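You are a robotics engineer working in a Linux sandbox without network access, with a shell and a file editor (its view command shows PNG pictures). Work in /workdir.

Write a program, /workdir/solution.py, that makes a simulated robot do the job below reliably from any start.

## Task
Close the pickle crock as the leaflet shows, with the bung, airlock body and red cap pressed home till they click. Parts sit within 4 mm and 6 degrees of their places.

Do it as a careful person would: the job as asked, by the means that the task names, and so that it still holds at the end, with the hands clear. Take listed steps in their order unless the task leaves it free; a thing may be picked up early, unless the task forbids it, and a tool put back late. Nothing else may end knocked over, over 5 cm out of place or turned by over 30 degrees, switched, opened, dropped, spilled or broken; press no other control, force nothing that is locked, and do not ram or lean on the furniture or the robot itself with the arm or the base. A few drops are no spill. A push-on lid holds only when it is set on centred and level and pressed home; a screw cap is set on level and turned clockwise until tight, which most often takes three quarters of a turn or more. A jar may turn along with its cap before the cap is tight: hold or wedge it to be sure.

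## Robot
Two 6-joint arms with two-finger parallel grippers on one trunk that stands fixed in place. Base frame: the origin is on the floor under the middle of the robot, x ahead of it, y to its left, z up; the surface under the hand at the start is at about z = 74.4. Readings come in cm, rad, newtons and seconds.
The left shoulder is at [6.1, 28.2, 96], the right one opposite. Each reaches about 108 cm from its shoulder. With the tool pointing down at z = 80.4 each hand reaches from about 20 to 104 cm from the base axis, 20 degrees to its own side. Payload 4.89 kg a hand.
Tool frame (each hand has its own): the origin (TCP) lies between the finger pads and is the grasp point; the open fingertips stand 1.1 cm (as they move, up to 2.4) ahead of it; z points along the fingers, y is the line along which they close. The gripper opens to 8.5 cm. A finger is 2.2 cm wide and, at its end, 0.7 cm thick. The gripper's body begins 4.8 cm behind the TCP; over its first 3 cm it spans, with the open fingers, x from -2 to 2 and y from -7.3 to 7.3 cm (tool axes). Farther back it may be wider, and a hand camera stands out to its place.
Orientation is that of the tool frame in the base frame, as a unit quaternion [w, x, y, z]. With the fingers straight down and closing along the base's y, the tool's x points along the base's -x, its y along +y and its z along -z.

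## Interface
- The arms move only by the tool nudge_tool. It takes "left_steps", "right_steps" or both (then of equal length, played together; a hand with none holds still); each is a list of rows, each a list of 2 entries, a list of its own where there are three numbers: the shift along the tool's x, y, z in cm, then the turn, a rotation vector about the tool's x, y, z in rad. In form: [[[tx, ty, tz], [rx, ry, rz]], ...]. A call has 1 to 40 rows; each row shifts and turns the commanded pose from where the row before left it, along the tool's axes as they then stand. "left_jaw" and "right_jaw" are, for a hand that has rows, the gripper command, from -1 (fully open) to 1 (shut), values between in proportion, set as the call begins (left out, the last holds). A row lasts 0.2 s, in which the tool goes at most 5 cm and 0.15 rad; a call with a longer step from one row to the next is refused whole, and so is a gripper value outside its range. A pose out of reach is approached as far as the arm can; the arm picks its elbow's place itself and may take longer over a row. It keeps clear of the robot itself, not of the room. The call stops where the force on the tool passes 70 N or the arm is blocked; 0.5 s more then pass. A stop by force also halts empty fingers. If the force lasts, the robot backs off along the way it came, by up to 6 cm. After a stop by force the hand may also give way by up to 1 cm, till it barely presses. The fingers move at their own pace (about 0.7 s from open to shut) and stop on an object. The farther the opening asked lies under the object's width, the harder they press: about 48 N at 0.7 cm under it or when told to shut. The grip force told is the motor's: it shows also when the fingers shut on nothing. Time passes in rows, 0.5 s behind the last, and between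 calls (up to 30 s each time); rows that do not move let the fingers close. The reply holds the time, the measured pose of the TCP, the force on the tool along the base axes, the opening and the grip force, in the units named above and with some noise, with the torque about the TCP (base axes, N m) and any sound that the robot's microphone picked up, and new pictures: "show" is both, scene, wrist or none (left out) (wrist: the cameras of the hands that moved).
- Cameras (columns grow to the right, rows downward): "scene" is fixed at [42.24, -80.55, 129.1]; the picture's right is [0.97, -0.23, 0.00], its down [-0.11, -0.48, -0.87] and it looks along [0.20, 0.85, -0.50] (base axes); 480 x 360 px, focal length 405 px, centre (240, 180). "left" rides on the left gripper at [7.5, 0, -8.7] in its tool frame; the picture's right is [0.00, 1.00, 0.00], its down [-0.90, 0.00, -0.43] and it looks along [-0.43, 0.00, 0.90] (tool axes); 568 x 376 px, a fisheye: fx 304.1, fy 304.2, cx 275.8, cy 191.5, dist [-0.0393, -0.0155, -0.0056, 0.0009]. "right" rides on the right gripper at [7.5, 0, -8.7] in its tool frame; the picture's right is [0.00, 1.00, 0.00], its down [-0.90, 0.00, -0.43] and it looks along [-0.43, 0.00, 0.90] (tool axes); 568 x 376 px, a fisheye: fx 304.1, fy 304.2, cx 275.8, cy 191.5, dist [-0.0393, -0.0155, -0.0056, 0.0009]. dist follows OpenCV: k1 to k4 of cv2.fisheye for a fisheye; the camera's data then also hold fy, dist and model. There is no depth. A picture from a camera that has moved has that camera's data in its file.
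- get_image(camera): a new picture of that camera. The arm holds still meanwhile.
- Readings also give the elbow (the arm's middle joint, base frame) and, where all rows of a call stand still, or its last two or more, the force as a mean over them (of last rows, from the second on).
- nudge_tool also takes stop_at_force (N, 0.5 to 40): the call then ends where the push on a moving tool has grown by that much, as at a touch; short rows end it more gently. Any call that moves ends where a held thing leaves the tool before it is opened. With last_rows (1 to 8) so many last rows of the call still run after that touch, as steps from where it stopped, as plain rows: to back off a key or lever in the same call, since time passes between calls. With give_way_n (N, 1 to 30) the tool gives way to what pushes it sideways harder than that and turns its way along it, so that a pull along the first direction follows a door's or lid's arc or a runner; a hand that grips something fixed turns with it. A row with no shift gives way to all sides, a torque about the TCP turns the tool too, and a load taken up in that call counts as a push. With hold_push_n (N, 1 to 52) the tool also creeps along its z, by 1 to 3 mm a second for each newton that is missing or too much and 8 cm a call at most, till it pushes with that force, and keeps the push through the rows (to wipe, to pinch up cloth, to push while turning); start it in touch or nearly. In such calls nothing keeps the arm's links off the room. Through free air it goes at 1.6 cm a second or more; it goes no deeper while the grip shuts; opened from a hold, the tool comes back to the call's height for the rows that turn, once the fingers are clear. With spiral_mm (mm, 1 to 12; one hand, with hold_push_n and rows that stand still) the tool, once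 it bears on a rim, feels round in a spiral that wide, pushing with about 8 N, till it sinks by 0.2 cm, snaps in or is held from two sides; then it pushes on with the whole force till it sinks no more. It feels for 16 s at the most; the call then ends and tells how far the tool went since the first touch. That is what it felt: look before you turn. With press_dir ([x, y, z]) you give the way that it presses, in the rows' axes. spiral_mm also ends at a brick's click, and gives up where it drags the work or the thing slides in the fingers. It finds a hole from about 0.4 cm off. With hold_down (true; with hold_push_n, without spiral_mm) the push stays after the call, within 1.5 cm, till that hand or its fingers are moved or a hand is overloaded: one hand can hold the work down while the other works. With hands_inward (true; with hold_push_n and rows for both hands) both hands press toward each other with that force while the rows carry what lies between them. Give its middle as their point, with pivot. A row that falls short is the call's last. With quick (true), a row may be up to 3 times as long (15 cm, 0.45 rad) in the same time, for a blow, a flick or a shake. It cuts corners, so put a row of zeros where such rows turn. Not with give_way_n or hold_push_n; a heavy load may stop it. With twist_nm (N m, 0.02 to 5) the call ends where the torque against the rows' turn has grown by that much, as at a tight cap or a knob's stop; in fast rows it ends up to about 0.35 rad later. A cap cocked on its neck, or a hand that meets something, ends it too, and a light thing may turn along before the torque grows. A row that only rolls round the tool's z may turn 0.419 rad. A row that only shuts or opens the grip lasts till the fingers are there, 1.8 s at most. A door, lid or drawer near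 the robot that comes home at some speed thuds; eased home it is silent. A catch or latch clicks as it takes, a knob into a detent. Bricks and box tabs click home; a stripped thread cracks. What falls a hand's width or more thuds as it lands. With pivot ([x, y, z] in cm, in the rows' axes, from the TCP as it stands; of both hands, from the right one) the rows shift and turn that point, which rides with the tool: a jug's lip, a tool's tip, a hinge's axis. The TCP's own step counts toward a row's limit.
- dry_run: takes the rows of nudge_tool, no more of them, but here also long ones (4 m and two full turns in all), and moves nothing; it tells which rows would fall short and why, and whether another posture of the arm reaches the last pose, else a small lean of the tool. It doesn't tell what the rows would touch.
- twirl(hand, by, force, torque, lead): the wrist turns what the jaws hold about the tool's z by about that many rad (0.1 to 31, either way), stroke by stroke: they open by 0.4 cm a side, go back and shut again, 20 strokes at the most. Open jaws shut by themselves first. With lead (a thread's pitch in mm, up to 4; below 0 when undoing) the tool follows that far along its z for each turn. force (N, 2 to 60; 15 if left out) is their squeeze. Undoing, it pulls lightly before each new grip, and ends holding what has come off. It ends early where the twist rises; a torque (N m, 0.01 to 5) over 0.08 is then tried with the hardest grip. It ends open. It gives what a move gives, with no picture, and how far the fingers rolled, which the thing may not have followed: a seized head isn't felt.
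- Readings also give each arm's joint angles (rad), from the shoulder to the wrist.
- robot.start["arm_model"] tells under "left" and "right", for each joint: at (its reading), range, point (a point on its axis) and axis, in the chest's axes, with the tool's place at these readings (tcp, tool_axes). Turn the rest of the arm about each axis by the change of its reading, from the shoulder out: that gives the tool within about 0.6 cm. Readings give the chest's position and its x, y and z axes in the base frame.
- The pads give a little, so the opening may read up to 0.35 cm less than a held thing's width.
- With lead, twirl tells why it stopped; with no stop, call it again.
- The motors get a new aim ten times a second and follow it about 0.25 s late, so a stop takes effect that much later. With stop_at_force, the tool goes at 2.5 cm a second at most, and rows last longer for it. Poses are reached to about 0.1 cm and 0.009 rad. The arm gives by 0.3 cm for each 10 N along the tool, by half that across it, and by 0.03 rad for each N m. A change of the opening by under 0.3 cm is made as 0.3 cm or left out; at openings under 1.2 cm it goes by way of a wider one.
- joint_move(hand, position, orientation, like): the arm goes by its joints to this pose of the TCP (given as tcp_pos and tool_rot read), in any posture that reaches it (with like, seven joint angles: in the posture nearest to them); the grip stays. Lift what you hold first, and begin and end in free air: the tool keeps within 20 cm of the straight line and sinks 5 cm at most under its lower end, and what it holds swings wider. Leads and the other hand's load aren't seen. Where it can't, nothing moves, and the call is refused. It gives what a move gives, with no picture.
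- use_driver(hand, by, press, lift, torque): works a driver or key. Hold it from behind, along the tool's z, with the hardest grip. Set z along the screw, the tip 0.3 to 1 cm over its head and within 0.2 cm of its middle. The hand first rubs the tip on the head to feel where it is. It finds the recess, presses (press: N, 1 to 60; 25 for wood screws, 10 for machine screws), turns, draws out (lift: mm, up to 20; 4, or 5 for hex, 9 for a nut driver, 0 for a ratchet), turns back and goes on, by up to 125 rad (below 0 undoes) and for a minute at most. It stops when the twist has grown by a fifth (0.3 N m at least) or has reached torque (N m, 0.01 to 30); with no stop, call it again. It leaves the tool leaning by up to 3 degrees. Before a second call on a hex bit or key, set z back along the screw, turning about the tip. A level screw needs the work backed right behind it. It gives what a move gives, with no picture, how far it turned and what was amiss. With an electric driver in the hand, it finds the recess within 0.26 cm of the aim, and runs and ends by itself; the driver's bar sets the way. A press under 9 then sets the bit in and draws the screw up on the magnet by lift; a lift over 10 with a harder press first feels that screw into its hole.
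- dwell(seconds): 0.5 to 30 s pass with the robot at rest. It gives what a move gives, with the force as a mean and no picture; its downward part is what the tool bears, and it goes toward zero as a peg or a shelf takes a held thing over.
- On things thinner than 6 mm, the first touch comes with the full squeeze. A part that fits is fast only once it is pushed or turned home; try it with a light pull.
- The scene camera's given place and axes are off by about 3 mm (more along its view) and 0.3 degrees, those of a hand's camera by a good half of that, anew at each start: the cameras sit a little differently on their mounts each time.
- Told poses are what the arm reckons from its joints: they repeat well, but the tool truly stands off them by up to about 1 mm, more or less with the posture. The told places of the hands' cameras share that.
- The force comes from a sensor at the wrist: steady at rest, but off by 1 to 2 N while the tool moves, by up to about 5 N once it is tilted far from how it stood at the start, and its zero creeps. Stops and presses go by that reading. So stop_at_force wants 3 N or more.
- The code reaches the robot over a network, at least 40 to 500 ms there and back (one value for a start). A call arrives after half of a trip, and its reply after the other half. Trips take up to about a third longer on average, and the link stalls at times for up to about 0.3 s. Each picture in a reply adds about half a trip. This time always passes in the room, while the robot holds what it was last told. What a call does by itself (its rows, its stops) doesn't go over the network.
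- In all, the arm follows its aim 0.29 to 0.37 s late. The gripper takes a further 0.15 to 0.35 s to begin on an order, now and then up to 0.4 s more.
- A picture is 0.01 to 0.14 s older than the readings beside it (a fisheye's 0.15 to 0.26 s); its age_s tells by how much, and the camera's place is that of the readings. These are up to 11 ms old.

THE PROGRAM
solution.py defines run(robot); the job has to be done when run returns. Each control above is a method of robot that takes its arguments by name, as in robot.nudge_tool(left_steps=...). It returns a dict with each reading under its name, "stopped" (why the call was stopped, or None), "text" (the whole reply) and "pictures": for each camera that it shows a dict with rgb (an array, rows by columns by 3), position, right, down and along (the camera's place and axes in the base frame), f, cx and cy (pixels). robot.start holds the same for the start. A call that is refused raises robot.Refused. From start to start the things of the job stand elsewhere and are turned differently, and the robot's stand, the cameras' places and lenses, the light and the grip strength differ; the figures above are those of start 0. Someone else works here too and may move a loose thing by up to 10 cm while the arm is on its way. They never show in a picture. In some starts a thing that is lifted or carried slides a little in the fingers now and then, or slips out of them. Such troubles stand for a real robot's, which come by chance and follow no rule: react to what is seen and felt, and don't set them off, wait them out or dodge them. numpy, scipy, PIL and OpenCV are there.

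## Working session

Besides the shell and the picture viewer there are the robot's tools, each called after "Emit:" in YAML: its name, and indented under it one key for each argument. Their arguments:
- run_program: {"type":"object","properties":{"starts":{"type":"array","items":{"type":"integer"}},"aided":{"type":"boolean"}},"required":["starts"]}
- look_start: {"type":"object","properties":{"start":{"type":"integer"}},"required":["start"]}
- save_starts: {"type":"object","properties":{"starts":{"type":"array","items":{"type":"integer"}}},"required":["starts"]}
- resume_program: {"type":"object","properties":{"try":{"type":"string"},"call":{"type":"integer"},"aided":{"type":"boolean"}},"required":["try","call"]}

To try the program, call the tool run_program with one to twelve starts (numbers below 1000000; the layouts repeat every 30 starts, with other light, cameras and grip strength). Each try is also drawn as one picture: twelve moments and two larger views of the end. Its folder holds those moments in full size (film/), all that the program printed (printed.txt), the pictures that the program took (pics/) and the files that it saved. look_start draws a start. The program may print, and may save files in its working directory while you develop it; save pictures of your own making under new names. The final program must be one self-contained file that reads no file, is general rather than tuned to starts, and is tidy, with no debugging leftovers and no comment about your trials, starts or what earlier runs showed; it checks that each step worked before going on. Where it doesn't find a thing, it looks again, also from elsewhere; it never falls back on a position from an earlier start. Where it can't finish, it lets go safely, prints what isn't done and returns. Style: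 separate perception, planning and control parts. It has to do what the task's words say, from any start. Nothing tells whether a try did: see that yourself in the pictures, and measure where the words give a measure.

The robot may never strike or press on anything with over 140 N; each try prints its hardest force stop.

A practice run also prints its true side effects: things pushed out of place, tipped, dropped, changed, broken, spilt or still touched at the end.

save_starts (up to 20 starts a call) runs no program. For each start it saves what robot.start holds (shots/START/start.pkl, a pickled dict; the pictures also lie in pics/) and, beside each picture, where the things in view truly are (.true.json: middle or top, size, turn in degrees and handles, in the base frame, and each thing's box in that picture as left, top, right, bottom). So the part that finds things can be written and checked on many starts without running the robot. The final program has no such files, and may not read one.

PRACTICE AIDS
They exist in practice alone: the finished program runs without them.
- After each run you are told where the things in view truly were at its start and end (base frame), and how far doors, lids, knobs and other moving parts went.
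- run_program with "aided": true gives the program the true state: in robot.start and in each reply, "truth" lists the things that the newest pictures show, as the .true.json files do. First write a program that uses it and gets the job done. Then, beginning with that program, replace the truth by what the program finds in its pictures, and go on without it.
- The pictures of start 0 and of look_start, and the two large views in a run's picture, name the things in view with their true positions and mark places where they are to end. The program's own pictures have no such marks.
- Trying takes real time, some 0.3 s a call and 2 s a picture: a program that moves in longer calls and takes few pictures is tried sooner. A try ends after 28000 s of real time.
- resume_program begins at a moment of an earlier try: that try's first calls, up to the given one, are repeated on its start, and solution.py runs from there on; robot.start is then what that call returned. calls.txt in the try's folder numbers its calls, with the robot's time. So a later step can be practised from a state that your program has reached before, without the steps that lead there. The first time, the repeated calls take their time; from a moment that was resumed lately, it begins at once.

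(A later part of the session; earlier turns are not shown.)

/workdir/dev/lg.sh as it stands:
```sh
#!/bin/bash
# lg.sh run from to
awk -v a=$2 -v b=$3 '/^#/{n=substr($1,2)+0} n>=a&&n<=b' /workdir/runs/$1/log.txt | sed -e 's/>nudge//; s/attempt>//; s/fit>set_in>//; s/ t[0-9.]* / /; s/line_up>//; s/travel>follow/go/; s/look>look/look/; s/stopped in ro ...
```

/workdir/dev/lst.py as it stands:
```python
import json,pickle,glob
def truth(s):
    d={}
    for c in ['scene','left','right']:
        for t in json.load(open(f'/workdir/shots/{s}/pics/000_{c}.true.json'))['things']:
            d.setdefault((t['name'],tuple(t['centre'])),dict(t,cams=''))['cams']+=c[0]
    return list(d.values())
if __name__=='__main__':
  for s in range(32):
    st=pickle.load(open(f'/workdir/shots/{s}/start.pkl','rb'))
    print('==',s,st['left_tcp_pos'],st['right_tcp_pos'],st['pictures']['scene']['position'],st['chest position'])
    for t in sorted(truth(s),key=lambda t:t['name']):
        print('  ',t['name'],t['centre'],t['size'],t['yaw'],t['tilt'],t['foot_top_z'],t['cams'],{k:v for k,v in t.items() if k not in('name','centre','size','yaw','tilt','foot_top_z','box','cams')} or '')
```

```bash
cd /workdir && cat src/d_plan.py
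```

```text
# ======================================================================================
# Planning: the leaflet's steps, reach and clearance, grasps and routes
# ======================================================================================

@dataclass(frozen=True)
class Grip:
    """Where the pads take a part: its width there, the span along its axis, and how far off it."""
    width: float
    low: float
    high: float
    off_axis: float = 0.0
    squeeze: float = 0.9


GRIPS = {PLATE: Grip(1.56, 2.6, 4.7), WEIGHT: Grip(5.8, 0.55, 1.7), GASKET: Grip(1.15, 0.3, 0.9, off_axis=6.125),
         LID: Grip(4.2, 1.1, 2.9), BUNG: Grip(3.4, 1.4, 2.5, squeeze=0.6), BODY: Grip(3.5, 3.0, 6.2),
         FLOAT: Grip(2.2, 2.2, 3.2, squeeze=0.5), CAP: Grip(4.3, 0.3, 1.4)}


@dataclass(frozen=True)
class Step:
    """A step of the leaflet. The heights are those of the part's foot over the table."""
    name: str
    shape: Shape
    guide: Shape          # what it goes into or onto
    clear: float          # above all that is already in the crock
    entered: float        # below all that a badly aimed part could catch on
    release: float        # as far down as the fingers can take it
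    home: float           # where it ends
    most_tilt: float = 0  # how far the tool may lean from the vertical while setting it in
    snaps: bool = False


STEPS = (Step("brine plate", PLATE, CROCK, 14.6, 8.1, 7.5, 7.5),
         Step("first weight", WEIGHT, PLATE, 14.6, 8.9, 8.1, 7.9),
         Step("second weight", WEIGHT, PLATE, 14.6, 10.3, 9.6, 9.6),
         Step("gasket", GASKET, CROCK, 14.6, 14.5, 14.25, 13.0),
         Step("lid", LID, CROCK, 14.6, 14.35, 13.9, 13.9, most_tilt=0.55),
         Step("bung", BUNG, LID, 16.8, 16.7, 15.6, 15.6, snaps=True),
         Step("airlock body", BODY, BUNG, 18.1, 17.2, 16.1, 16.1, most_tilt=1.1, snaps=True),
         Step("float", FLOAT, BODY, 23.3, 22.0, 21.1, 19.3),
         Step("red cap", CAP, BODY, 23.3, 23.0, 22.45, 22.45, snaps=True))

YAWS = np.radians(np.arange(-180, 180, 15))
HOVER = 5.5
PARKED_HAND = Shape("other hand", tubes=((0, 11.0, 0, 35.0),))
TRUNK = Shape("trunk", tubes=((0, 17.0, 0, 130.0),))


def parking(side):
    return Pose(np.array([35.0, 39.0 * SIDES[side], 110.0]), TOOL_DOWN)


def survey_stations(side):
    """High poses from which a hand's camera covers its half of the worktop."""
    places = ((72, 39), (72, 14), (46, 14), (46, 39))
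    return [Pose(np.array([x, y * SIDES[side], 108.0]), TOOL_DOWN) for x, y in places]


def tool_rotation(yaw, tilt):
    """Fingers down, tilted toward the camera's side by tilt, then turned about the vertical."""
    return turn(UP * yaw) @ turn(Y * tilt) @ TOOL_DOWN


def yaw_of(tool):
    return np.arctan2(-tool.R[0, 1], tool.R[1, 1])


class Arm:
    """The kinematics of one arm in its elbow-up posture; the right arm is the left one mirrored."""

    def __init__(self, start, side):
        model = start["arm_model"][side]
        self.mirror = np.array([1.0, SIDES[side], 1.0])
        joints = np.array(model["point"]) * self.mirror
        across = np.array(model["axis"][1]) * self.mirror * SIDES[side]
        self.base = joints[0] + np.array(start["chest position"]) * self.mirror
        self.offsets = (joints - joints[0]) @ across
        flat = joints - self.offsets[:, None] * across
        self.upper, self.fore = norm(flat[3] - flat[2]), norm(flat[4] - flat[3])
        to_tool = np.array(model["tcp"]) * self.mirror - joints[5]
        self.wrist = abs(to_tool @ (np.array(model["axis"][5]) * self.mirror))
        self.hand = np.sqrt(to_tool @ to_tool - self.wrist ** 2)
        self.limits = np.delete(np.array(model["range"]), 2, 0) + [0.08, -0.08]
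        self.limits[2, 0], self.limits[4] = 0.25, (0.4, np.pi - 0.4)

    def solve(self, poses):
        """For tool poses: the joint angles, whether they are reached, and points along the links."""
        p, x, z = (np.array(vectors) * self.mirror for vectors in
                   zip(*((pose.p, pose.R[:, 0], pose.axis) for pose in poses)))
        wrist = p - self.hand * z - self.base
        swing = (np.arctan2(wrist[:, 1], wrist[:, 0])
                 - np.arcsin(np.clip(self.offsets[5] / norm(wrist[:, :2]), -1, 1)))
        ahead = np.stack([np.cos(swing), np.sin(swing), 0 * swing], -1)
        across = np.cross(UP, ahead)
        link = unit(np.cross(z, across))
        knuckle = wrist - self.wrist * link
        out, up = (knuckle * ahead).sum(1), knuckle[:, 2]
        bend = np.arccos(np.clip((out ** 2 + up ** 2 - self.upper ** 2 - self.fore ** 2)
                                 / (2 * self.upper * self.fore), -1, 1))
        lift = np.arctan2(out, up) - np.arctan2(self.fore * np.sin(bend), self.upper + self.fore * np.cos(bend))
        pitch = np.arctan2(-link[:, 2], (link * ahead).sum(1))
        joints = np.stack([-swing, lift, bend, lift + bend - pitch, np.arccos(-(z * across).sum(1).clip(-1, 1)),
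                           np.arctan2((x * np.cross(z, link)).sum(1), -(x * link).sum(1))], 1)
        reached = ((joints > self.limits[:, 0]) & (joints < self.limits[:, 1])).all(1) & (out > 8)
        elbow = self.upper * (np.sin(lift)[:, None] * ahead + np.cos(lift)[:, None] * UP)
        fore_end = knuckle - self.offsets[5] * across
        bars = ((elbow + self.offsets[1] * across, elbow, 3), (elbow, fore_end, 10),
                (fore_end + 2 * across, knuckle, 5), (knuckle - 3 * link, wrist, 5), (wrist - 4 * z, wrist + 9 * z, 5))
        links = np.concatenate([np.linspace(*bar, axis=1) for bar in bars], 1)
        return joints, reached, (links + self.base) * self.mirror

    def rotation(self, joints):
        """The tool's axes at these joint angles."""
        ahead, pitch = heading(-joints[0]), joints[1] + joints[2] - joints[3]
        across, link = np.cross(UP, ahead), np.cos(pitch) * ahead - np.sin(pitch) * UP
        z = np.sin(joints[4]) * np.cross(across, link) - np.cos(joints[4]) * across
        x = np.sin(joints[5]) * np.cross(z, link) - np.cos(joints[5]) * link
        x, z = x * self.mirror, z * self.mirror
        return np.stack([x, np.cross(z, x), z], 1)

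    def drawn_in(self, pose):
        """The pose, moved level toward the arm's base as far as is needed to reach it."""
        inward = unit(at_height(self.base * self.mirror - pose.p, 0))
        poses = [pose.shifted(inward * distance) for distance in range(40)]
        return poses[self.solve(poses)[1].argmax()]

    def leg(self, start, goal):
        """Poses along a straight line; the tool turns the way that the wrist's joints allow."""
        joints = self.solve([start, goal])[0]
        change = abs(joints[1] - joints[0])
        swept = sum(norm(rotvec(self.rotation(a).T @ self.rotation(b)))
                    for a, b in zip(np.linspace(*joints, 7), np.linspace(*joints, 7)[1:]))
        count = int(max(norm(goal.p - start.p) / 2.0, swept / 0.06, change[5] / 0.07)) + 1
        return [Pose(p, self.rotation(q)) for p, q in zip(np.linspace(start.p, goal.p, count + 1)[1:-1],
                                                          np.linspace(*joints, count + 1)[1:-1])] + [goal]


PAD_BALLS = 12


def gripper_balls(opening):
    """Balls (x, y, z, radius) that cover the pads, the rest of the gripper and its camera."""
    tip, inner = fingertip(opening), opening / 2
    fingers = ((0.8, inner + 0.35, tip - 0.35, 0.4), (0.6, inner + 0.65, tip - 1.5, 0.65),
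               (0.6, inner + 0.65, tip - 3.0, 0.7), (0.7, inner + 2.0, tip - 5.2, 1.1),
               (0.9, inner / 2 + 3.9, -6.0, 1.25), (0.9, 5.8, -8.2, 1.25), (0.0, 2.0, -7.0, 2.3))
    return np.array([(sx * x, sy * y, z, radius) for x, y, z, radius in fingers for sx in (1, -1) for sy in (1, -1)]
                    + [(0, 0, -12.5, 4.4), (-4.3, 0, -10.2, 2.5), (8.1, 0, -9.9, 2.3), (5.3, 0, -11.6, 1.2)])


def distance_to(thing, points):
    """How far points lie outside a thing; for the worktop, from its walls."""
    x, y, z = np.moveaxis(thing.pose.inward(points), -1, 0)
    if thing.shape is WORKTOP:
        return np.minimum(WORKTOP_DEPTH - x, WORKTOP_HALF_WIDTH - y) + WALL_GAP
    if thing.shape is LEAFLET:
        before = (LEAFLET_RUN * z - LEAFLET_HEIGHT * x) / np.hypot(LEAFLET_RUN, LEAFLET_HEIGHT)
        return np.max([before, abs(y) - LEAFLET_HALF_WIDTH, z - LEAFLET_HEIGHT], 0) - 0.4
    out = np.hypot(x, y)
    gaps = [np.stack([np.maximum(inner - out, out - outer), np.maximum(low - z, z - high)], -1)
            for inner, outer, low, high in thing.shape.tubes]
    return np.min([norm(np.maximum(gap, 0)) + np.minimum(gap.max(-1), 0) for gap in gaps], 0)


def standing_grasps(part):
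    """Ways to take a part that stands on either end, in groups that leave it sitting alike in the hand."""
    grip, height = GRIPS[part.shape], part.shape.height
    way_up = np.sign(part.pose.axis[2])
    low = grip.low if way_up > 0 else max(height - grip.high, 0.4 * height - 0.3)
    frame = Pose(part.middle, turn(np.cross(UP, way_up * part.pose.axis)))
    groups = []
    for tilt in np.radians([0, -10, -20, -30, -38, -45, 10, 20, 30, 38, 45]):
        for wall in (1, -1) if grip.off_axis else (0,):
            toward_corner = np.clip(1.5 * np.sin(tilt), -0.45, 0.45)
            contact = np.array([-toward_corner, wall * grip.off_axis, fingertip(grip.width)])
            level = low - height / 2 + (PAD_HALF_WIDTH - abs(toward_corner)) * abs(np.sin(tilt))
            rotations = [tool_rotation(yaw, tilt) for yaw in YAWS]
            groups.append([frame.times(Pose(UP * level - R @ contact, R)) for R in rotations])
    return groups


def lying_grasps(part):
    """Ways to take a part that lies on its side, with the fingers slanting toward one of its ends."""
    axis, floor = part.pose.axis, part.hull()[:, 2].min()
    point = part.point(1.85 if part.shape is BUNG else 4.6 if part.shape is BODY else 0.6 * part.shape.height)
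    groups = []
    for toward_foot in np.radians([45, 52, 38, 30, 20, 10, 0, -15, -30, -45]):
        depth = min(1.1, (point[2] - floor - 0.4 - PAD_HALF_WIDTH * abs(np.sin(toward_foot))) / np.cos(toward_foot))
        for way in (1, -1):
            R = tool_rotation(np.arctan2(way * axis[1], way * axis[0]), way * toward_foot)
            groups.append([Pose(point - R[:, 2] * (fingertip(GRIPS[part.shape].width) - depth), R)])
    return groups


def tool_for(held, target, yaw):
    """The tool pose, turned by yaw, that brings a part held so (in the tool frame) to the target."""
    axis = held.pose.axis
    slant = np.arctan2(axis[0], -axis[2])
    tilt = min(((slant + way * target.lean + np.pi) % (2 * np.pi) - np.pi for way in (1, -1)), key=abs)
    R = tool_rotation(yaw, tilt)
    if target.lean < 0.3:
        R = turn(np.cross(R @ axis, target.pose.axis)) @ R
    return Pose(target.middle - R @ held.middle, R)


def in_tool(part, tool):
    return Thing(part.shape, tool.inverse().times(part.pose))


def in_base(held, tool):
    return Thing(held.shape, tool.times(held.pose))


def squared_up(held):
    """A part in the tool frame as it sits once the pads have closed on it."""
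    held = held.turned(turn(np.cross(held.pose.axis, unit(held.pose.axis * [1, 0, 1]))))
    return held.shifted(Y * (np.copysign(GRIPS[held.shape].off_axis, held.middle[1]) - held.middle[1]))


def seat_of(step, scene):
    """Where a step's part belongs: centred on the part that guides it."""
    guide = scene.fitted_part(step.guide) or scene.crock
    return upright(step.shape, guide.point(guide.shape.height), scene.table + step.home)


def sits_in(part, seat):
    """Whether a part as seen sits in its seat. A picture tells a small part's height and lean less well."""
    offset = part.middle - seat.middle
    doubt = max(1.0, 4.0 / part.shape.radius)
    return norm(offset[:2]) < 0.4 and abs(offset[2]) < 0.3 * doubt and part.lean < 0.05 * doubt


def sighting(step, seated):
    """The pose over the seat from which the camera sees the crock past the held part."""
    wide = step.shape in (PLATE, LID)
    back = -unit(at_height(seated.R[:, 0], 0)) * (2.5 if wide else 0)
    return seated.shifted(UP * (step.clear - step.home + (4.0 if wide else 2.0)) + back)


@dataclass(frozen=True, eq=False)
class Transfer:
    """Who takes a part and how; with a stopover it is set down there to be taken anew."""
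    side: str
    grasp: Pose
    stopover: Thing = None


class Planner:
    """Chooses hands, grasps and routes that are within reach and keep clear of things."""

    def __init__(self, start):
        self.arms = {side: Arm(start, side) for side in SIDES}
        self.scene = None

    def own_body(self, side):
        """What a working arm has to keep clear of: the trunk, and the other arm's shoulder and parked hand."""
        other = next(name for name in SIDES if name != side)
        shoulder, hand = self.arms[other].base * self.arms[other].mirror, parking(other).p
        return [upright(TRUNK, np.zeros(3), 0), upright(TRUNK, shoulder, 0), upright(PARKED_HAND, hand, hand[2] - 3)]

    def clearance(self, side, poses, opening, without=(), held=None, pads=True):
        """For each tool pose, the least gap between the arm and the scene; negative if out of reach."""
        _, reached, links = self.arms[side].solve(poses)
        gaps = np.full(len(poses), -9.0)
        if not reached.any():
            return gaps
        balls = gripper_balls(opening)[0 if pads else PAD_BALLS:]
        if held:
            balls = np.concatenate([balls, np.pad(held.hull(12), ((0, 0), (0, 1)), constant_values=0.15)])
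        hand = np.array([pose.outward(balls[:, :3]) for pose, ok in zip(poses, reached) if ok])
        points = np.concatenate([hand, links[reached]], 1)
        radii = np.concatenate([balls[:, 3], np.full(links.shape[1], 4.8)])
        things = self.scene.things(without) + self.own_body(side)
        over_table = np.where(radii > 1, points[..., 2] - self.scene.table + 1, np.inf)
        gaps[reached] = (np.min([over_table] + [distance_to(thing, points) for thing in things], 0) - radii).min(1)
        return gaps

    def awkwardness(self, side, poses, gaps):
        """A cost for tight gaps, a stretched elbow and a far-turned wrist; infinite where it can't be done."""
        joints = self.arms[side].solve(poses)[0]
        cost = (3 * ramp(gaps, 2.5, 0.3) ** 2 + ramp(joints[:, 2], 0.55, 0.25) + 0.08 * joints[:, 5] ** 2
                + ramp(abs(joints[:, 4] - np.pi / 2), 0.7, 1.2))
        return np.where(gaps > 0.3, cost, np.inf)

    def grasp_costs(self, side, part, poses):
        opening = GRIPS[part.shape].width + 1.6
        gaps = np.min([self.clearance(side, [pose.shifted(UP * rise) for pose in poses], opening, [part])
                       for rise in (0, HOVER / 2, HOVER)], 0)
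        return self.awkwardness(side, poses, gaps) + [1.5 * angle_between(pose.axis, -UP) for pose in poses]

    def seating_costs(self, side, step, held):
        """The cost of setting a held part in its seat, for each of YAWS."""
        poses = [tool_for(held, seat_of(step, self.scene), yaw) for yaw in YAWS]
        tilt = angle_between(poses[0].axis, -UP)
        opening = GRIPS[step.shape].width + 0.8
        above = [sighting(step, pose) for pose in poses]
        lowest = [pose.shifted(UP * (step.release - step.home)) for pose in poses]
        inside = self.scene.stack if step.release < CROCK.height - 1 else ()
        gaps = np.minimum(self.clearance(side, above, opening),
                          self.clearance(side, lowest, opening, inside, pads=False))
        return self.awkwardness(side, above, gaps) + 2.5 * tilt ** 2

    def stopover_costs(self, side, held, spot, without=()):
        """The cost of setting a held part down as the spot shows, for each of YAWS."""
        poses = [tool_for(held, spot, yaw) for yaw in YAWS]
        opening = GRIPS[held.shape].width + 1.6
        gaps = np.min([self.clearance(side, [pose.shifted(UP * rise) for pose in poses], opening, without)
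                       for rise in (0, HOVER)], 0)
        return self.awkwardness(side, poses, gaps) + 2.5 * angle_between(poses[0].axis, -UP) ** 2

    def options(self, part):
        """The best grasp of each group for each hand, as (cost, side, grasp), cheapest first."""
        found = []
        for side in SIDES:
            for poses in standing_grasps(part) if np.sin(part.lean) < 0.3 else lying_grasps(part):
                costs = self.grasp_costs(side, part, poses)
                if np.isfinite(costs.min()):
                    found.append((costs.min(), side, poses[costs.argmin()]))
        return sorted(found, key=lambda option: option[0])

    def direct(self, part, step, busy=None):
        """The cheapest way to take a part straight to its seat, or None."""
        best, least = None, np.inf
        for cost, side, grasp in self.options(part):
            held = in_tool(part, grasp)
            if cost < least and angle_between(held.pose.axis, -UP) < step.most_tilt + 0.02:
                cost += self.seating_costs(side, step, held).min() + 0.2 * (side != busy)
                if cost < least:
                    best, least = Transfer(side, grasp), cost
        return best

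    def free_spots(self, part):
        """Places on the worktop with room for the part and the hand, the handiest first."""
        spots = self.scene.crock.pose.p + grid(40, 2.5)
        room = np.min([footprint_gap(thing, spots) - (7 if thing.shape in (CROCK, LEAFLET, WORKTOP) else 0)
                       for thing in self.scene.things([part])], 0) - max(part.shape.radius, part.shape.height / 2)
        reach = np.max([norm((spots - arm.base * arm.mirror)[:, :2]) for arm in self.arms.values()], 0)
        cost = norm(spots - part.middle) + 3 * np.maximum(reach - 82, 0) + 4 * np.maximum(6 - room, 0)
        chosen = []
        for spot in spots[room > 2][np.argsort(cost[room > 2])]:
            if all(norm(spot - earlier) > 6 for earlier in chosen):
                chosen.append(spot)
        return chosen[:8]

    def transfer(self, part, step, busy):
        """A direct transfer if there is one, else one that leaves the part handier than it lies now."""
        direct = self.direct(part, step, busy)
        if direct:
            return direct
        lean = np.pi / 2 if part.shape is BODY or part.lean > 2 else 0.0
        options = self.options(part)[:8]
        for place in self.free_spots(part):
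            spot = upright(part.shape, place, 0).turned(turn(Y * lean)).resting(self.scene.table)
            costs = [cost + self.stopover_costs(side, in_tool(part, grasp), spot, [part]).min()
                     for cost, side, grasp in options]
            if costs and np.isfinite(min(costs)):
                return Transfer(*options[int(np.argmin(costs))][1:], spot)
        return None

    def spare_spot(self, side, part, held):
        """Where a held part can be set aside, or None."""
        lean = np.pi / 2 if part.shape is BODY else 0.0
        spots = [upright(part.shape, place, 0).turned(turn(Y * lean)).resting(self.scene.table)
                 for place in self.free_spots(part)]
        return min(spots, key=lambda spot: self.stopover_costs(side, held, spot).min(), default=None)

    def stopover_pose(self, side, step, held, spot, now):
        """The tool pose for setting a part down so that it can be taken well from there, or None."""
        poses = [tool_for(held, spot, yaw) for yaw in YAWS]
        costs = self.stopover_costs(side, held, spot) + [0.3 * norm(rotvec(pose.R @ now.R.T)) for pose in poses]
        ranked = [poses[k] for k in np.argsort(costs) if np.isfinite(costs[k])]
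        if held.shape is BODY:
            ranked = (pose for pose in ranked if self.direct(in_base(held, pose), step))
        return next(iter(ranked), None)

    def pressing(self, seat, opening, busy):
        """A hand and the pose in which its fingertips bear on top of a seated part, or None."""
        top = seat.point(seat.shape.height)
        found = []
        for side in SIDES:
            for tilt in (0, -0.25, -0.5):
                poses = [Pose(top + UP * 0.8 * abs(np.sin(tilt)) - R[:, 2] * fingertip(opening), R)
                         for R in (tool_rotation(yaw, tilt) for yaw in YAWS)]
                above = [pose.shifted(UP * 3) for pose in poses]
                costs = self.awkwardness(side, above, self.clearance(side, above, opening))
                found.append((costs.min() - 10 * tilt + 0.5 * (side != busy), side, poses[costs.argmin()]))
        best = min(found, key=lambda option: option[0])
        return best[1:] if np.isfinite(best[0]) else None

    def viewpoints(self, point, distance, busy, avoid=()):
        """Hands and poses that look at a point from about a distance and not along the avoided views."""
        found = []
        for side in SIDES:
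            settings = [(tool_rotation(yaw, tilt), abs(tilt), factor) for yaw in YAWS[::2]
                        for tilt in (0, -0.3, -0.55) for factor in (1, 1.3, 1.7)]
            sight = unit(np.array([-0.33, 0, 1]))
            poses = [Pose(point - R @ (CAMERA_MOUNT + sight * distance * factor), R) for R, _, factor in settings]
            costs = self.awkwardness(side, poses, self.clearance(side, poses, FULL_OPENING) - 1)
            for pose, cost, (_, tilt, factor) in zip(poses, costs, settings):
                eye = pose.outward(CAMERA_MOUNT)
                if np.isfinite(cost):
                    cost += 5 * hides(self.scene.crock, point + UP + grid(3, 3), eye).mean()
                    cost += sum(3 * ramp(angle_between(eye - point, view.camera.p - point), 0.45, 0) for view in avoid)
                    found.append((cost + tilt + 2 * factor + 0.8 * (side != busy), side, pose))
        return [option[1:] for option in sorted(found, key=lambda option: option[0])]

    def route(self, side, start, goal, opening, held=None, without=()):
        """Closely spaced poses from start to goal: up, across and down, as low as is safe; or None."""
        arm = self.arms[side]
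        ends = self.clearance(side, [start, goal], opening, without, held)
        lowest = max(start.p[2], goal.p[2])
        home = at_height(arm.base * arm.mirror + 45 * X - 14 * SIDES[side] * Y, 0)
        for margin in (2.0, 0.6):
            for detour in (0, 0.4, 0.8):
                for height in [lowest, *np.arange(lowest + 3, self.scene.table + 42, 3)]:
                    over = [arm.drawn_in(Pose(at_height(pose.p, height), pose.R)) for pose in (start, goal)]
                    if detour:
                        via = (1 - detour) * (over[0].p + over[1].p) / 2 + detour * (home + UP * height)
                        over[1:1] = [Pose(via, start.R), Pose(via, goal.R)]
                    corners = [start, *over, goal]
                    poses = [pose for a, b in zip(corners, corners[1:]) for pose in arm.leg(a, b)]
                    places = np.array([pose.p for pose in poses])
                    needed = np.min([end - 0.15 + 0.1 * np.maximum(norm((places - pose.p)[:, :2]) - 1, 0)
                                     for end, pose in zip(ends, (start, goal))], 0).clip(-1, margin)
                    rolls = arm.solve([start, *poses])[0][:, 5]
                    if abs(np.diff(rolls)).max() < 1 and (
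                            self.clearance(side, poses, opening, without, held) > needed)[1:].all():
                        return poses
        return None
```

```bash
cd /workdir && cat src/e_control.py src/f_job.py
```

```text
# ======================================================================================
# Control: moving a hand, gripping, feeling and pressing
# ======================================================================================

STILL = [[0.0, 0.0, 0.0], [0.0, 0.0, 0.0]]
MOST_ROWS = 40
LONGEST_SHIFT, LONGEST_TURN = 4.2, 0.145
TOUCH_FORCE = 5.0
FIRM_SQUEEZE = 45.0
PRESS_FORCES = (15.0, 28.0, 40.0, 52.0)
ARM_STIFFNESS = 19.4


class Mishap(Exception):
    """Something did not go as planned, so the job has to look again."""


def jaw_for(opening):
    return float(np.clip(1 - 2 * opening / FULL_OPENING, -1, 1))


def rows_needed(start, goal, shift=LONGEST_SHIFT):
    return int(max(norm(goal.p - start.p) / shift, norm(rotvec(start.R.T @ goal.R)) / LONGEST_TURN)) + 1


def between(start, goal, share):
    return Pose(start.p + share * (goal.p - start.p), start.R @ turn(share * rotvec(start.R.T @ goal.R)))


def straight(start, goal, count):
    return [between(start, goal, (k + 1) / count) for k in range(count)]


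def nudge(robot, hands, **arguments):
    try:
        return robot.nudge_tool(**arguments)
    except robot.Refused as refusal:
        for hand in hands:
            hand.forget_aim()
        raise Mishap(f"a move was refused ({refusal})") from refusal


class Hand:
    """One arm with its readings, its commanded pose (aim) and the part it holds (in the tool frame)."""

    def __init__(self, robot, side):
        self.robot, self.side = robot, side
        self.mount = None
        self.held = None
        self.clicked = False
        self.readings = 0
        self.read(robot.start)

    def read(self, reply, in_touch=False):
        """Take in a reply. The commanded pose is not told: it is averaged from poses reached in free air."""
        w, x, y, z = reply[f"{self.side}_tool_rot"]
        self.pose = Pose(np.array(reply[f"{self.side}_tcp_pos"], float), Rotation.from_quat([x, y, z, w]).as_matrix())
        self.opening = reply[f"{self.side}_grip_width"]
        self.squeeze = reply[f"{self.side}_grip_force"]
        if not in_touch:
            self.readings += 1
            self.aim = between(self.aim, self.pose, 1 / self.readings) if self.readings > 1 else self.pose

    def forget_aim(self):
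        self.aim, self.readings = self.pose, 0

    def view(self, reply):
        picture = reply["pictures"][self.side]
        tool = Pose(np.array(reply[f"{self.side}_tcp_pos"], float), told_camera(picture).R @ CAMERA_AXES)
        return View(picture, tool.times(self.mount), tool, reply[f"{self.side}_grip_width"])

    def rows_through(self, poses):
        rows = []
        for pose in poses:
            rows.append([self.aim.inward(pose.p).tolist(), rotvec(self.aim.R.T @ pose.R).tolist()])
            self.aim = pose
        return rows

    def send(self, rows, opening=None, in_touch=False, **options):
        if opening is not None:
            options[f"{self.side}_jaw"] = jaw_for(opening)
        reply = nudge(self.robot, [self], **{f"{self.side}_steps": rows}, **options)
        self.read(reply, in_touch)
        self.clicked |= any(sound in (reply.get("heard") or "") for sound in ("snap", "click"))
        if self.held and (not self.grips(self.held.shape) or "left the tool" in (reply["stopped"] or "")):
            name, self.held = self.held.shape.name, None
            self.forget_aim()
            raise Mishap(f"the {name} slipped out of the fingers")
        return reply

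    def check_arrival(self, reply):
        if reply["stopped"] or norm(self.pose.p - self.aim.p) > 0.6:
            self.forget_aim()
            raise Mishap(f"the {self.side} hand did not get where it was sent ({reply['stopped'] or 'fell short'})")

    def follow(self, poses, opening=None):
        """Go through closely spaced poses in free air, leaving out those that lie on the way anyhow."""
        kept = [self.aim]
        for pose, following in zip(poses, poses[1:]):
            detour = norm(pose.p - kept[-1].p) + norm(following.p - pose.p) - norm(following.p - kept[-1].p)
            if detour > 0.05 or rows_needed(kept[-1], following) > 1:
                kept += straight(kept[-1], pose, rows_needed(kept[-1], pose))
        kept += straight(kept[-1], poses[-1], rows_needed(kept[-1], poses[-1]))
        for first in range(1, len(kept), MOST_ROWS):
            self.check_arrival(self.send(self.rows_through(kept[first:first + MOST_ROWS]), opening))

    def move(self, goal, shift=1.5):
        self.check_arrival(self.send(self.rows_through(straight(self.aim, goal, rows_needed(self.aim, goal, shift)))))

    def rise(self, distance):
        """Go straight up, gently at first. The first row also takes back what a press left in the aim."""
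        here = Pose(at_height(self.aim.p, self.pose.p[2]), self.aim.R)
        heights = [h for h in (0.3, 0.8, *np.arange(1.6, distance, 1.5)) if h < distance] + [distance]
        self.check_arrival(self.send(self.rows_through([here.shifted(UP * height) for height in heights])))

    def lower(self, goal):
        """Go straight down to a pose, or until the hand stops twice at one height; tells whether it bears."""
        for _ in range(4):
            before = self.pose.p[2]
            above = Pose(at_height(goal.p, self.aim.p[2]), goal.R)
            poses = straight(above, goal, min(rows_needed(above, goal, 0.35), MOST_ROWS))
            if not self.send(self.rows_through(poses), in_touch=True, stop_at_force=TOUCH_FORCE)["stopped"]:
                return False
            self.aim, self.readings = Pose(at_height(goal.p, self.pose.p[2]), goal.R), min(self.readings, 2)
            if before - self.pose.p[2] < 0.12:
                break
        return True

    def look(self):
        """A view from this hand's camera and one from the fixed camera."""
        reply = self.send([STILL] * 2, in_touch=True, show="both")
        fixed = reply["pictures"]["scene"]
        return self.view(reply), View(fixed, told_camera(fixed))

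    def grips(self, shape):
        give = 1.3 if shape is BUNG else 0.5
        return self.squeeze > 2.5 and -give < self.opening - GRIPS[shape].width < 0.4

    def take(self, part):
        """Close on a part that stands between the fingers."""
        grip, opening = GRIPS[part.shape], self.opening
        self.send([STILL] * 2, grip.width - grip.squeeze, in_touch=True)
        if not self.grips(part.shape):
            self.send([STILL], opening, in_touch=True)
            raise Mishap(f"the fingers did not get hold of the {part.shape.name}")
        self.held = squared_up(in_tool(part, self.pose))

    @property
    def load(self):
        """The held part where it is now."""
        return in_base(self.held, self.pose)

    def let_go(self, gap):
        """Open by a gap; gives the part as it was left."""
        part, self.held = self.load, None
        self.send([STILL] * 2, GRIPS[part.shape].width + gap, in_touch=True)
        return part

    def push(self, force, **options):
        """Press straight down, gripping a held part firmly; the aim then lies as much deeper as the arm gives."""
        if self.held and self.squeeze < FIRM_SQUEEZE:
            self.send([STILL] * 2, 0.0, in_touch=True)
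        self.send([STILL] * 8, in_touch=True, hold_push_n=force, press_dir=(-UP @ self.aim.R).tolist(), **options)
        self.aim, self.readings = Pose(self.pose.p - UP * force / ARM_STIFFNESS, self.aim.R), 0

    def press_home(self):
        """Press harder and harder until something clicks."""
        for force in PRESS_FORCES:
            if not self.clicked:
                self.push(force)

    def ease_aside(self, shift):
        """Take the load off the hand and move it level."""
        here = Pose(self.pose.p, self.aim.R)
        self.send(self.rows_through([here] + straight(here, here.shifted(shift), 4)), in_touch=True)


def move_together(robot, hands, goals, **options):
    """Move both hands, open, on straight lines."""
    count = max(rows_needed(hand.aim, goal) for hand, goal in zip(hands, goals))
    for hand, goal in zip(hands, goals):
        options[f"{hand.side}_steps"] = hand.rows_through(straight(hand.aim, goal, count)) + [STILL] * 2
        options[f"{hand.side}_jaw"] = jaw_for(FULL_OPENING)
    reply = nudge(robot, hands, **options)
    for hand in hands:
        if reply["stopped"]:
            hand.forget_aim()
        hand.read(reply)
    return reply


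# ======================================================================================
# The job: the leaflet's steps in their order, each checked and retried
# ======================================================================================

MOST_TRIES = 14
MOST_SEARCHES = 4


class Job:
    """One hand works at a time while the other stays parked."""

    def __init__(self, robot):
        self.robot = robot
        self.hands = {side: Hand(robot, side) for side in SIDES}
        self.hand = self.hands["left"]
        self.planner = Planner(robot.start)
        self.scene = None
        self.steps = list(STEPS)
        self.left_on_crock = False

    # ---- getting about

    def travel(self, goal, opening=None):
        hand = self.hand
        poses = self.planner.route(hand.side, hand.aim, goal, max(opening or 0, hand.opening), hand.held)
        if poses is None:
            raise Mishap(f"the {hand.side} hand has no clear way")
        hand.follow(poses, opening)

    def park(self):
        self.travel(parking(self.hand.side))

    def change_hand(self, side):
        if side != self.hand.side:
            self.park()
            self.hand = self.hands[side]

    # ---- looking

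    def survey(self, replies=()):
        """Look over the whole worktop with both hands, which start and end high up."""
        hands, replies = list(self.hands.values()), list(replies)
        for goals in zip(*(survey_stations(side) for side in SIDES)):
            replies.append(move_together(self.robot, hands, goals, show="wrist"))
        move_together(self.robot, hands, [parking(side) for side in SIDES])
        for hand in hands:
            hand.mount = hand.mount or find_mount([reply["pictures"][hand.side] for reply in replies])
        views = [hand.view(reply) for hand in hands for reply in replies]
        scene = read_scene(views, [step.shape for step in self.steps], self.scene)
        if scene is None:
            raise Mishap("the crock is not to be seen")
        self.scene = self.planner.scene = scene
        return views

    def search(self, shape, views):
        """Look for a missing part on the lid and in the places that the views do not show well."""
        scene, tried = self.scene, []
        lid = scene.fitted_part(LID)
        if lid:
            close = self.look_at(lid.middle, 24, 2)
            scene.loose += filter(None, [find_on_lid(shape, close, scene)])
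            views = views + close
        while len(tried) < MOST_SEARCHES and not scene.loose_parts(shape):
            tried.append(TableMap(views, scene.table, scene.stack).blind_spot(scene.things(), scene.crock.middle, tried))
            views = views + self.look_at(tried[-1], 28, 1)
            scene.loose += filter(None, [TableMap(views, scene.table, scene.stack).find(shape, scene.things())])

    def look(self):
        """A view from the working hand; on the side it notes whether the crock has been moved."""
        views = self.hand.look()
        self.scene.follow_crock(views, [self.hand.load] if self.hand.held else [])
        return views[0]

    def look_at(self, point, distance, count):
        """Views of a point from several sides."""
        views = []
        for _ in range(count):
            for side, pose in self.planner.viewpoints(point, distance, self.hand.side, views)[:5]:
                start = self.hand.aim if side == self.hand.side else parking(side)
                if self.planner.route(side, start, pose, FULL_OPENING):
                    self.change_hand(side)
                    self.travel(pose, FULL_OPENING)
                    views.append(self.look())
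                    break
        return views

    def inspect(self, part):
        """Look at a loose part closely, to tell how it lies."""
        scene = self.scene
        chart = TableMap(self.look_at(part.middle, 19, 2), scene.table, scene.stack)
        found, score = chart.fit_at(part.shape, at_height(part.middle, scene.table))
        if score < least_score(part.shape):
            raise Mishap(f"the {part.shape.name} is no longer where it was seen")
        return scene.update(part, found)

    def next_part(self, step):
        """The loose part for a step: one that lies on the crock, or else the nearest."""
        parts = self.scene.loose_parts(step.shape)
        if not parts:
            raise Mishap(f"the {step.name} is not to be seen")
        return min(parts, key=lambda part: (not self.scene.on_crock(part), norm(part.middle - self.hand.pose.p)))

    # ---- handling

    def pick(self, part, transfer):
        self.change_hand(transfer.side)
        hand = self.hand
        self.travel(transfer.grasp.shifted(UP * HOVER), GRIPS[part.shape].width + 1.6)
        found = find_near(part, [self.look()], 1.2, self.scene.stack)
        if found is None:
            raise Mishap(f"the {part.shape.name} is no longer where it was seen")
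        self.scene.update(part, found)
        grasp = found.pose.times(part.pose.inverse()).times(transfer.grasp)
        hand.move(grasp.shifted(UP * (HOVER - 1.5)))
        try:
            if hand.lower(grasp) and hand.pose.p[2] > grasp.p[2] + 0.4:
                raise Mishap(f"the fingers met something on their way to the {part.shape.name}")
            hand.take(found)
            self.scene.update(found, None)
            self.left_on_crock = self.scene.on_crock(found)
        finally:
            hand.rise(HOVER)

    def set_down(self, step, spot):
        """Set the held part on the table."""
        hand = self.hand
        pose = self.planner.stopover_pose(hand.side, step, hand.held, spot, hand.pose)
        if pose is None:
            raise Mishap(f"there is no room to set the {step.name} down")
        self.travel(pose.shifted(UP * HOVER))
        self.check_hold(self.look())
        pose = tool_for(hand.held, spot, yaw_of(pose))
        hand.move(pose.shifted(UP * (HOVER - 1.5)))
        self.put_down(pose.shifted(UP * -0.6))

    def put_down(self, lowest):
        """Lower the held part until it rests, let go of it and draw back."""
        self.hand.lower(lowest)
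        self.scene.loose.append(self.hand.let_go(1.6).resting(self.scene.table))
        self.left_on_crock = False
        self.hand.rise(HOVER)

    def check_hold(self, view):
        """Note how the held part sits in the fingers now."""
        part = find_in_hand(in_base(self.hand.held, view.tool), view)
        self.hand.held = in_tool(part, view.tool)
        return part

    def line_up(self, step):
        """Carry the held part over its seat and look at both; gives the tool pose that takes it home."""
        hand = self.hand
        for _ in range(4):
            costs = self.planner.seating_costs(hand.side, step, hand.held)
            if not np.isfinite(costs.min()):
                break
            yaw = YAWS[costs.argmin()]
            expected = tool_for(hand.held, seat_of(step, self.scene), yaw)
            self.travel(sighting(step, expected))
            view = self.look()
            held = [self.check_hold(view)]
            self.scene.follow_crock([view], held)
            seen = self.scene.refit([view], held, step.guide)
            seated = tool_for(hand.held, seat_of(step, self.scene), yaw)
            if seen and norm(seated.p - expected.p) < 1.0:
                return seated
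        raise Mishap(f"the {step.name} could not be lined up with its seat")

    def caught(self, step):
        """Whether the held part is still outside its seat, and not just because the fingertips bear on the rim."""
        hand = self.hand
        foot = hand.load.pose.p[2]
        if step.release > step.home:
            foot = min(foot, hand.pose.p[2] - fingertip(hand.opening) - GRIPS[step.shape].low)
        return foot > self.scene.table + step.entered

    def set_in(self, step):
        """Lower the held part into its seat; if it catches on an edge, feel for the way in or look again.

        The cap is not felt in at once: that would drag the airlock aside, and its skirt guides it under a push.
        """
        hand = self.hand
        for earlier_tries in range(3):
            seated = self.line_up(step)
            over, lowest = seated.shifted(UP * (step.clear - step.home)), seated.shifted(UP * -0.6)
            hand.move(over.shifted(UP * 1.7))
            hand.lower(over.shifted(UP * 0.6))
            hand.forget_aim()
            bears = hand.lower(lowest)
            if self.caught(step) and step.shape is CAP:
                hand.push(PRESS_FORCES[0])
            if self.caught(step) and (earlier_tries or step.shape in (BUNG, BODY)):
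                hand.push(8.0, spiral_mm=4)
                bears = hand.lower(Pose(at_height(hand.pose.p, lowest.p[2]), lowest.R))
            if (bears or hand.clicked) and not self.caught(step):
                return seated
            hand.rise(over.p[2] + 2 - hand.pose.p[2])
        raise Mishap(f"the {step.name} does not go in")

    def fit(self, step):
        """Set the held part in, press it home if it is a push fit, let go; gives a view of the result."""
        hand = self.hand
        self.left_on_crock = True
        seated = self.set_in(step)
        if step.snaps:
            hand.press_home()
            off_axis = at_height(hand.load.middle - self.scene.crock.middle, 0)
            if norm(off_axis) > 0.2:
                hand.ease_aside(-0.8 * off_axis)
        hand.let_go(0.5 if step.shape is WEIGHT else 0.9)
        above = sighting(step, seated).shifted(UP * 1.5)
        hand.rise(above.p[2] - hand.pose.p[2])
        hand.follow([above], FULL_OPENING)
        return self.look()

    def press_from_above(self, step):
        """Press on top of a part that stands in its seat, with the fingertips."""
        opening = 2.4 if step.shape is BODY else 1.3
        choice = self.planner.pressing(seat_of(step, self.scene), opening, self.hand.side)
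        if choice is None:
            raise Mishap(f"neither hand can press on the {step.name}")
        self.change_hand(choice[0])
        self.travel(choice[1].shifted(UP * 3), opening)
        if self.hand.lower(choice[1].shifted(UP * -0.7)):
            self.hand.press_home()
        self.hand.rise(3.0)

    def check_seat(self, step, views):
        """Whether the step's part is home. If it lies on the crock in some other way, it is noted as loose."""
        scene = self.scene
        scene.refit(views, [seat_of(step, scene)])
        seat = seat_of(step, scene)
        if not self.clicked:
            part = find_on_crock(seat, views, scene.table + step.clear, scene.stack)
            if part is None or not sits_in(part, seat):
                scene.loose += [part] if part else []
                return False
            if step.snaps:
                self.press_from_above(step)
                if not self.clicked:
                    raise Mishap(f"the {step.name} did not click")
        scene.fitted.append(scene.measured(seat, views) or seat)
        return True

    # ---- the course of the job

    @property
    def clicked(self):
        return any(hand.clicked for hand in self.hands.values())

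    def set_aside(self, step):
        """Free the hand: set its part on a free place, or failing that on whatever lies under it."""
        hand = self.hand
        spot = self.planner.spare_spot(hand.side, hand.load, hand.held)
        try:
            if spot:
                self.set_down(step, spot)
        finally:
            if hand.held:
                self.put_down(hand.aim.shifted(hand.load.resting(self.scene.table - 0.6).middle - hand.load.middle))

    def find_again(self, step):
        """After a mishap, learn anew where things are; tells whether the step's part is home already."""
        self.scene.loose = [part for part in self.scene.loose if not self.scene.on_crock(part)]
        if self.hand.held:
            self.set_aside(step)
        if self.left_on_crock:
            if self.check_seat(step, self.look_at(seat_of(step, self.scene).middle, 24, 2)):
                return True
            if any(map(self.scene.on_crock, self.scene.loose)):
                return False
        self.park()
        views = self.survey()
        if not self.scene.loose_parts(step.shape):
            self.search(step.shape, views)
        return False

    def attempt(self, step, unsure):
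        """Take the step's part once; tells whether it is home afterwards."""
        if self.scene is None:
            self.survey([self.robot.start])
        elif unsure and self.find_again(step):
            return True
        part = self.next_part(step)
        if (unsure or part.lean > 0.1) and not self.scene.on_crock(part):
            part = self.inspect(part)
        transfer = self.planner.transfer(part, step, self.hand.side)
        if transfer is None:
            raise Mishap(f"neither hand can take the {step.name} where it lies")
        self.pick(part, transfer)
        if transfer.stopover:
            self.set_down(step, transfer.stopover)
            return False
        if not self.check_seat(step, [self.fit(step)]):
            raise Mishap(f"the {step.name} does not sit right")
        return True

    def do(self, step):
        """Carry out a step, with new tries after mishaps; tells whether it is done."""
        self.left_on_crock = unsure = False
        for hand in self.hands.values():
            hand.clicked = False
        for _ in range(MOST_TRIES):
            try:
                if self.attempt(step, unsure):
                    return True
                unsure = False
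            except Mishap as mishap:
                print(f"Looking again: {mishap}.")
                unsure = True
        return False

    def run(self):
        while self.steps and self.do(self.steps[0]):
            self.steps.pop(0)
        try:
            if self.hand.held:
                self.set_aside(self.steps[0])
            if self.scene:
                self.park()
        except Mishap as mishap:
            print(f"Not cleared away: {mishap}.")
        if self.steps:
            print("Not done: " + ", ".join(step.name for step in self.steps) + ".")
        else:
            print("The crock is closed.")


def run(robot):
    Job(robot).run()
```

```bash
cd /workdir && cat build.sh lg.sh dev/ed.py dev/wrap.py dev/lib.py; ls runs | tail -12; ls dev
```

```text
#!/bin/bash
cd /workdir; cat src/*.py > solution.py; for f in "$@"; do cat dev/$f.py >> solution.py; done; python -c "import ast;ast.parse(open('/workdir/solution.py').read())"
FILES={'a':'a_head','b':'b_view','c':'c_find','d':'d_plan','e':'e_control','f':'f_job'}
def path(k): return f'/workdir/src/{FILES[k]}.py' if k in FILES else k
def sub(k,a,b):
    s=open(path(k)).read(); assert s.count(a)==1,(k,a,s.count(a)); open(path(k),'w').write(s.replace(a,b))
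def span(k,a,b,new):
    s=open(path(k)).read(); assert s.count(a)==1,(k,a,s.count(a)); i=s.index(a); j=s.index(b,i+1) if b else len(s); open(path(k),'w').write(s[:i]+new+s[j:])


# ---------------- dev wrapper (never part of the final file) ----------------
import re as _re, pickle as _pk, time as _tm, traceback as _tb
np.set_printoptions(suppress=True, precision=2, linewidth=200)
_N={'pickle crock':CROCK,'brine plate':PLATE,'crock weight':WEIGHT,'crock gasket':GASKET,'crock lid':LID,'airlock float':FLOAT,'rubber bung':BUNG,'airlock body':BODY,'airlock cap':CAP,'airlock holder':HOLDER}
_L=[]; _REC=[]; _S={'truth':[], 'n':0,'job':None}
def _log(*a): _L.append(' '.join(str(x) for x in a))
def _err(th):
    if th is None: return 'None'
    T=[t for t in _S['truth'] if _N.get(t['name']) is th.shape]
    s=f'{th.shape.name}@{th.middle} lean{np.degrees(th.lean):.0f}'
    if T:
        t=min(T,key=lambda t:norm(np.array(t['centre'])-th.middle)); s+=f" ERR{th.middle-t['centre']} truetilt{t['tilt']}"
    return s
def _raw(t): return t and (t.shape.name,t.pose.p,t.pose.R)
def _foot(rep,h):
    j=_S['job']; H=j.hands[h].held
    if not H: return ''
    q=rep[h+'_tool_rot']; t=in_base(H,Pose(np.array(rep[h+'_tcp_pos']),Rotation.from_quat([*q[1:],q[0]]).as_matrix())); d=t.pose.p-j.scene.crock.pose.p
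    return f'foot{d}' if norm(d[:2])<1.5 else ''
class _Robot:
    def __init__(s,r): s.r=r; s.start=r.start; s.Refused=r.Refused
    def __getattr__(s,k): return getattr(s.r,k)
    def nudge_tool(s,**k):
        rep=s.r.nudge_tool(**k); _S['n']+=1
        if rep.get('truth') is not None: _S['truth']=rep['truth']
        who='>'.join(f.name for f in _tb.extract_stack()[:-1] if f.name not in('run','do','send','<module>','<genexpr>','w','main','_run') and 'solution' in f.filename)
        h='left' if 'left_steps' in k else 'right'
        o={a:(round(b,2) if isinstance(b,float) else b) for a,b in k.items() if a in('hold_push_n','spiral_mm')}
        _log(f"#{_S['n']} t{rep['time']} {h[0]} {who} n{len(k[h+'_steps'])}",o or '',rep[h+'_tcp_pos'],'F',rep[h+'_force'],'w',rep[h+'_grip_width'],rep[h+'_grip_force'],rep.get('heard') or '',_re.sub(r'stopped in row (\d+) .*force on the tool changed.*',r'TOUCH\1',rep['stopped'] or '')[:90], 'REACH' if 'out of reach' in rep['text'] else '',_foot(rep,h))
        if rep['pictures']:
            j=_S['job']; sc=j.scene
            _REC.append(dict(n=_S['n'],who=who,side=h,step=j.steps[0].name if j.steps else '',rep={a:({c:{e:f for e,f in d.items() if e!='rgb'} for c,d in b.items()} if a=='pictures' else b) for a,b in rep.items()},held=_raw(j.hand.held),
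                stack=sc and [_raw(t) for t in sc.stack],loose=sc and [_raw(t) for t in sc.loose],fixtures=sc and [_raw(t) for t in sc.fixtures],table=sc and sc.table))
        return rep
def _watch(name,fmt):
    f=globals()[name]
    def w(*a,**k):
        r=f(*a,**k); _log('   ',name,fmt(r,*a)); return r
    globals()[name]=w
_watch('find_near',lambda r,t,v,reach,b=(),*a:f'{_err(r)} '+(f'moved{r.middle-t.middle} sc{edge_score(r,v,b):.2f}' if r else f'expected {_err(t)}'))
_watch('find_on_crock',lambda r,t,v,top,b:f'{_err(r)} '+(f'off{r.middle-t.middle} sc{edge_score(r,v,b):.2f} col{colour_share(r,v,b):.2f}' if r else ''))
_watch('find_in_hand',lambda r,t,v:f'{_err(r)} moved{(r.middle-t.middle)@v.tool.R} sc{edge_score(r,[v]):.2f}')
_watch('read_scene',lambda r,*a:r and f'table {r.table:.2f} '+'; '.join(f'{t.shape.name[-5:]}{t.middle[:2].round(1)}'+(f'L{np.degrees(t.lean):.0f}' if t.lean>.1 else '') for t in r.things()))
_print=print
def print(*a): _print(f"[#{_S['n']}]",*a); _log('!!!',*a)
def run(robot):
    j=_S['job']=Job(_Robot(robot)); t0=_tm.process_time()
    try: j.run()
    except Exception: print(_tb.format_exc())
    finally:
        _log('cpu',_tm.process_time()-t0)
        open('log.txt','w').write('\n'.join(_L)+'\n')
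        _pk.dump(dict(rec=_REC,mounts={s:h.mount and (h.mount.p,h.mount.R) for s,h in j.hands.items()}),open('rec.pkl','wb'))
import glob,pickle,sys,json,time,types
import numpy as np
src=''.join(open(f).read() for f in sorted(glob.glob('/workdir/src/*.py')))
open('/workdir/dev/sol.py','w').write(src)
from sol import *
import sol
from mont import mont
np.set_printoptions(suppress=True,precision=3,linewidth=170)
def q2R(q): return Rotation.from_quat([q[1],q[2],q[3],q[0]]).as_matrix()
TOLD={'left':np.array([7.409,.028,-8.643]),'right':np.array([7.659,.072,-8.795])}
NAMES={'pickle crock':CROCK,'brine plate':PLATE,'crock weight':WEIGHT,'crock gasket':GASKET,'crock lid':LID,'airlock float':FLOAT,'rubber bung':BUNG,'airlock body':BODY,'airlock cap':CAP,'airlock holder':HOLDER}
def mkview(pic,h,mount,w=8.5):
    tool=told_camera(pic).times(Pose(TOLD[h],CAMERA_AXES.T).inverse())
    return View(pic,tool.times(mount),tool,w)
def tthing(t):
    sh=NAMES[t['name']]; R=turn(UP*np.radians(t['yaw']))@turn(X*np.radians(-t['tilt'])) if t['tilt']>20 else np.eye(3)
    return Thing(sh,Pose(np.array(t['centre'])-R[:,2]*sh.height/2,R))
def tablez(T): return np.mean([t['centre'][2]-t['size'][2]/2 for t in T if t['tilt']==0 and t['name'] in NAMES and t['foot_top_z'][0]<76])
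def draw(view,things,blockers=(),s=1,im=None,col=(0,255,255),crop=None):
    if im is None: im=cv2.resize(view.picture['rgb'][...,::-1],None,fx=s,fy=s,interpolation=cv2.INTER_CUBIC)
    for t in things:
        for p in view.project(outline(t,view,blockers)[0]): cv2.circle(im,tuple((((p+.5)*s-.5)*16).astype(int).tolist()),12 if s>1.5 else 6,col,-1,cv2.LINE_AA,4)
    if crop is not None:
        c=view.project(things[0].middle)*s; im=cv2.getRectSubPix(im,(crop,crop),tuple(c.tolist()))
    return im
def survey(d):
    v=pickle.load(open(d+'/views.pkl','rb')); V=[]
    for h in SIDES:
        m=find_mount([r['pictures'][h] for r in v]); V+=[mkview(r['pictures'][h],h,m) for r in v]
    T={(t['name'],round(t['centre'][0]/3),round(t['centre'][1]/3)):t for r in v for t in r['truth']}
    return V,list(T.values())
from lst import truth
def true_scene(s):
    T=truth(s); z=tablez(T)
    things=[tthing(t) for t in T if t['name'] in NAMES]
    fx=[t for t in things if t.shape is HOLDER]
    for t in T:
        if 'leaf' in t['name']:
            R=turn(UP*np.radians(t['yaw']+90)); fx.append(Thing(LEAFLET,Pose(at_height(np.array(t['centre'])-R[:,0]*9.65,z),R)))
    crock=[t for t in things if t.shape is CROCK][0]
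    return Scene(crock,[],[t for t in things if t.shape not in (CROCK,HOLDER)],fx), pickle.load(open(f'/workdir/shots/{s}/start.pkl','rb'))
def yt(R):
    z=R[:,2]; y=R[:,1]; yaw=np.arctan2(-y[0],y[1]); Q=turn(-UP*yaw)@R@TOOL_DOWN
    return f'y{np.degrees(yaw):.0f} t{np.degrees(np.arctan2(Q[0,2],Q[2,2])):.0f}'
SH={s.name:s for s in (CROCK,PLATE,WEIGHT,GASKET,LID,BUNG,BODY,FLOAT,CAP,HOLDER,LEAFLET)}
def unraw(t): return t and Thing(SH[t[0]],Pose(t[1],t[2]))
class Rec:
    def __init__(s,d,r,mounts): s.__dict__.update(r); s.d=d; s.mounts=mounts; s.held=unraw(r['held']); s.stack=[unraw(t) for t in r['stack'] or []]; s.loose=[unraw(t) for t in r['loose'] or []]
    def pic(s,c):
        if 'rgb' in s.rep['pictures'][c]: return dict(s.rep['pictures'][c],rgb=cv2.imdecode(s.rep['pictures'][c]['rgb'],1))
        return dict(s.rep['pictures'][c],rgb=np.ascontiguousarray(cv2.imread(f'{s.d}/pics/{s.num}_{c}.png')[...,::-1]))
    def view(s,h=None):
        h=h or s.side; p=s.pic(h)
        if h=='scene': return View(p,told_camera(p))
        tool=Pose(np.array(s.rep[h+'_tcp_pos']),told_camera(p).R@CAMERA_AXES)
        return View(p,tool.times(Pose(*s.mounts[h])),tool,s.rep[h+'_grip_width'])
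    def true(s,shape,near=None):
        T=[t for t in s.rep.get('truth') or [] if NAMES.get(t['name']) is shape]
        if not T: return None
        return min(T,key=lambda t:0 if near is None else norm(np.array(t['centre'])-near))
def recs(pat):
    out=[]
    for d in sorted(glob.glob('/workdir/runs/'+pat)):
        try: D=pickle.load(open(d+'/rec.pkl','rb'))
        except FileNotFoundError: continue
        nums=sorted({f.split('/')[-1].split('_')[0] for f in glob.glob(d+'/pics/*.png')},key=int)[1:]
        out+=[Rec(d,dict(r,num=k),D['mounts']) for r,k in zip(D['rec'],nums[-len(D['rec']):])]
    return out
def label(im,t): cv2.putText(im,t,(3,14),0,.5,(0,0,255),1,cv2.LINE_AA); return im
SH[WORKTOP.name]=WORKTOP
def planner_of(r):
    s=int(r.d.split('start')[-1])%30
    P=Planner(pickle.load(open(f'/workdir/shots/{s}/start.pkl','rb')))
    P.scene=Scene(r.stack[0],r.stack[1:],r.loose,[unraw(t) for t in r.fixtures]); return P
013_start25
013_start5
014_start1
014_start15
014_start16
014_start19
014_start22
014_start26
014_start28
014_start29
014_start4
014_start5
base.py
c1.py
c2.py
c3.py
c4.py
c5.py
c6.py
cam.py
e1.py
e2.py
e3.py
e4.py
ed.py
fitrims.py
ft.py
h1.py
h2.py
hough.py
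l2.py
l3.py
lg.sh
lib.py
lst.py
mont.py
o1.py
p1.py
p2.py
p3.py
p4.py
p5.py
p6.py
q1.py
q2.py
q3.py
s1.py
s2.py
s3.py
sol.py
t1.py
t2.py
t3.py
t4.py
v1.py
v2.py
v3.py
v4.py
v5.py
w1.py
w2.py
wrap.py
x1.pycat: lg.sh: No such file or directory
```

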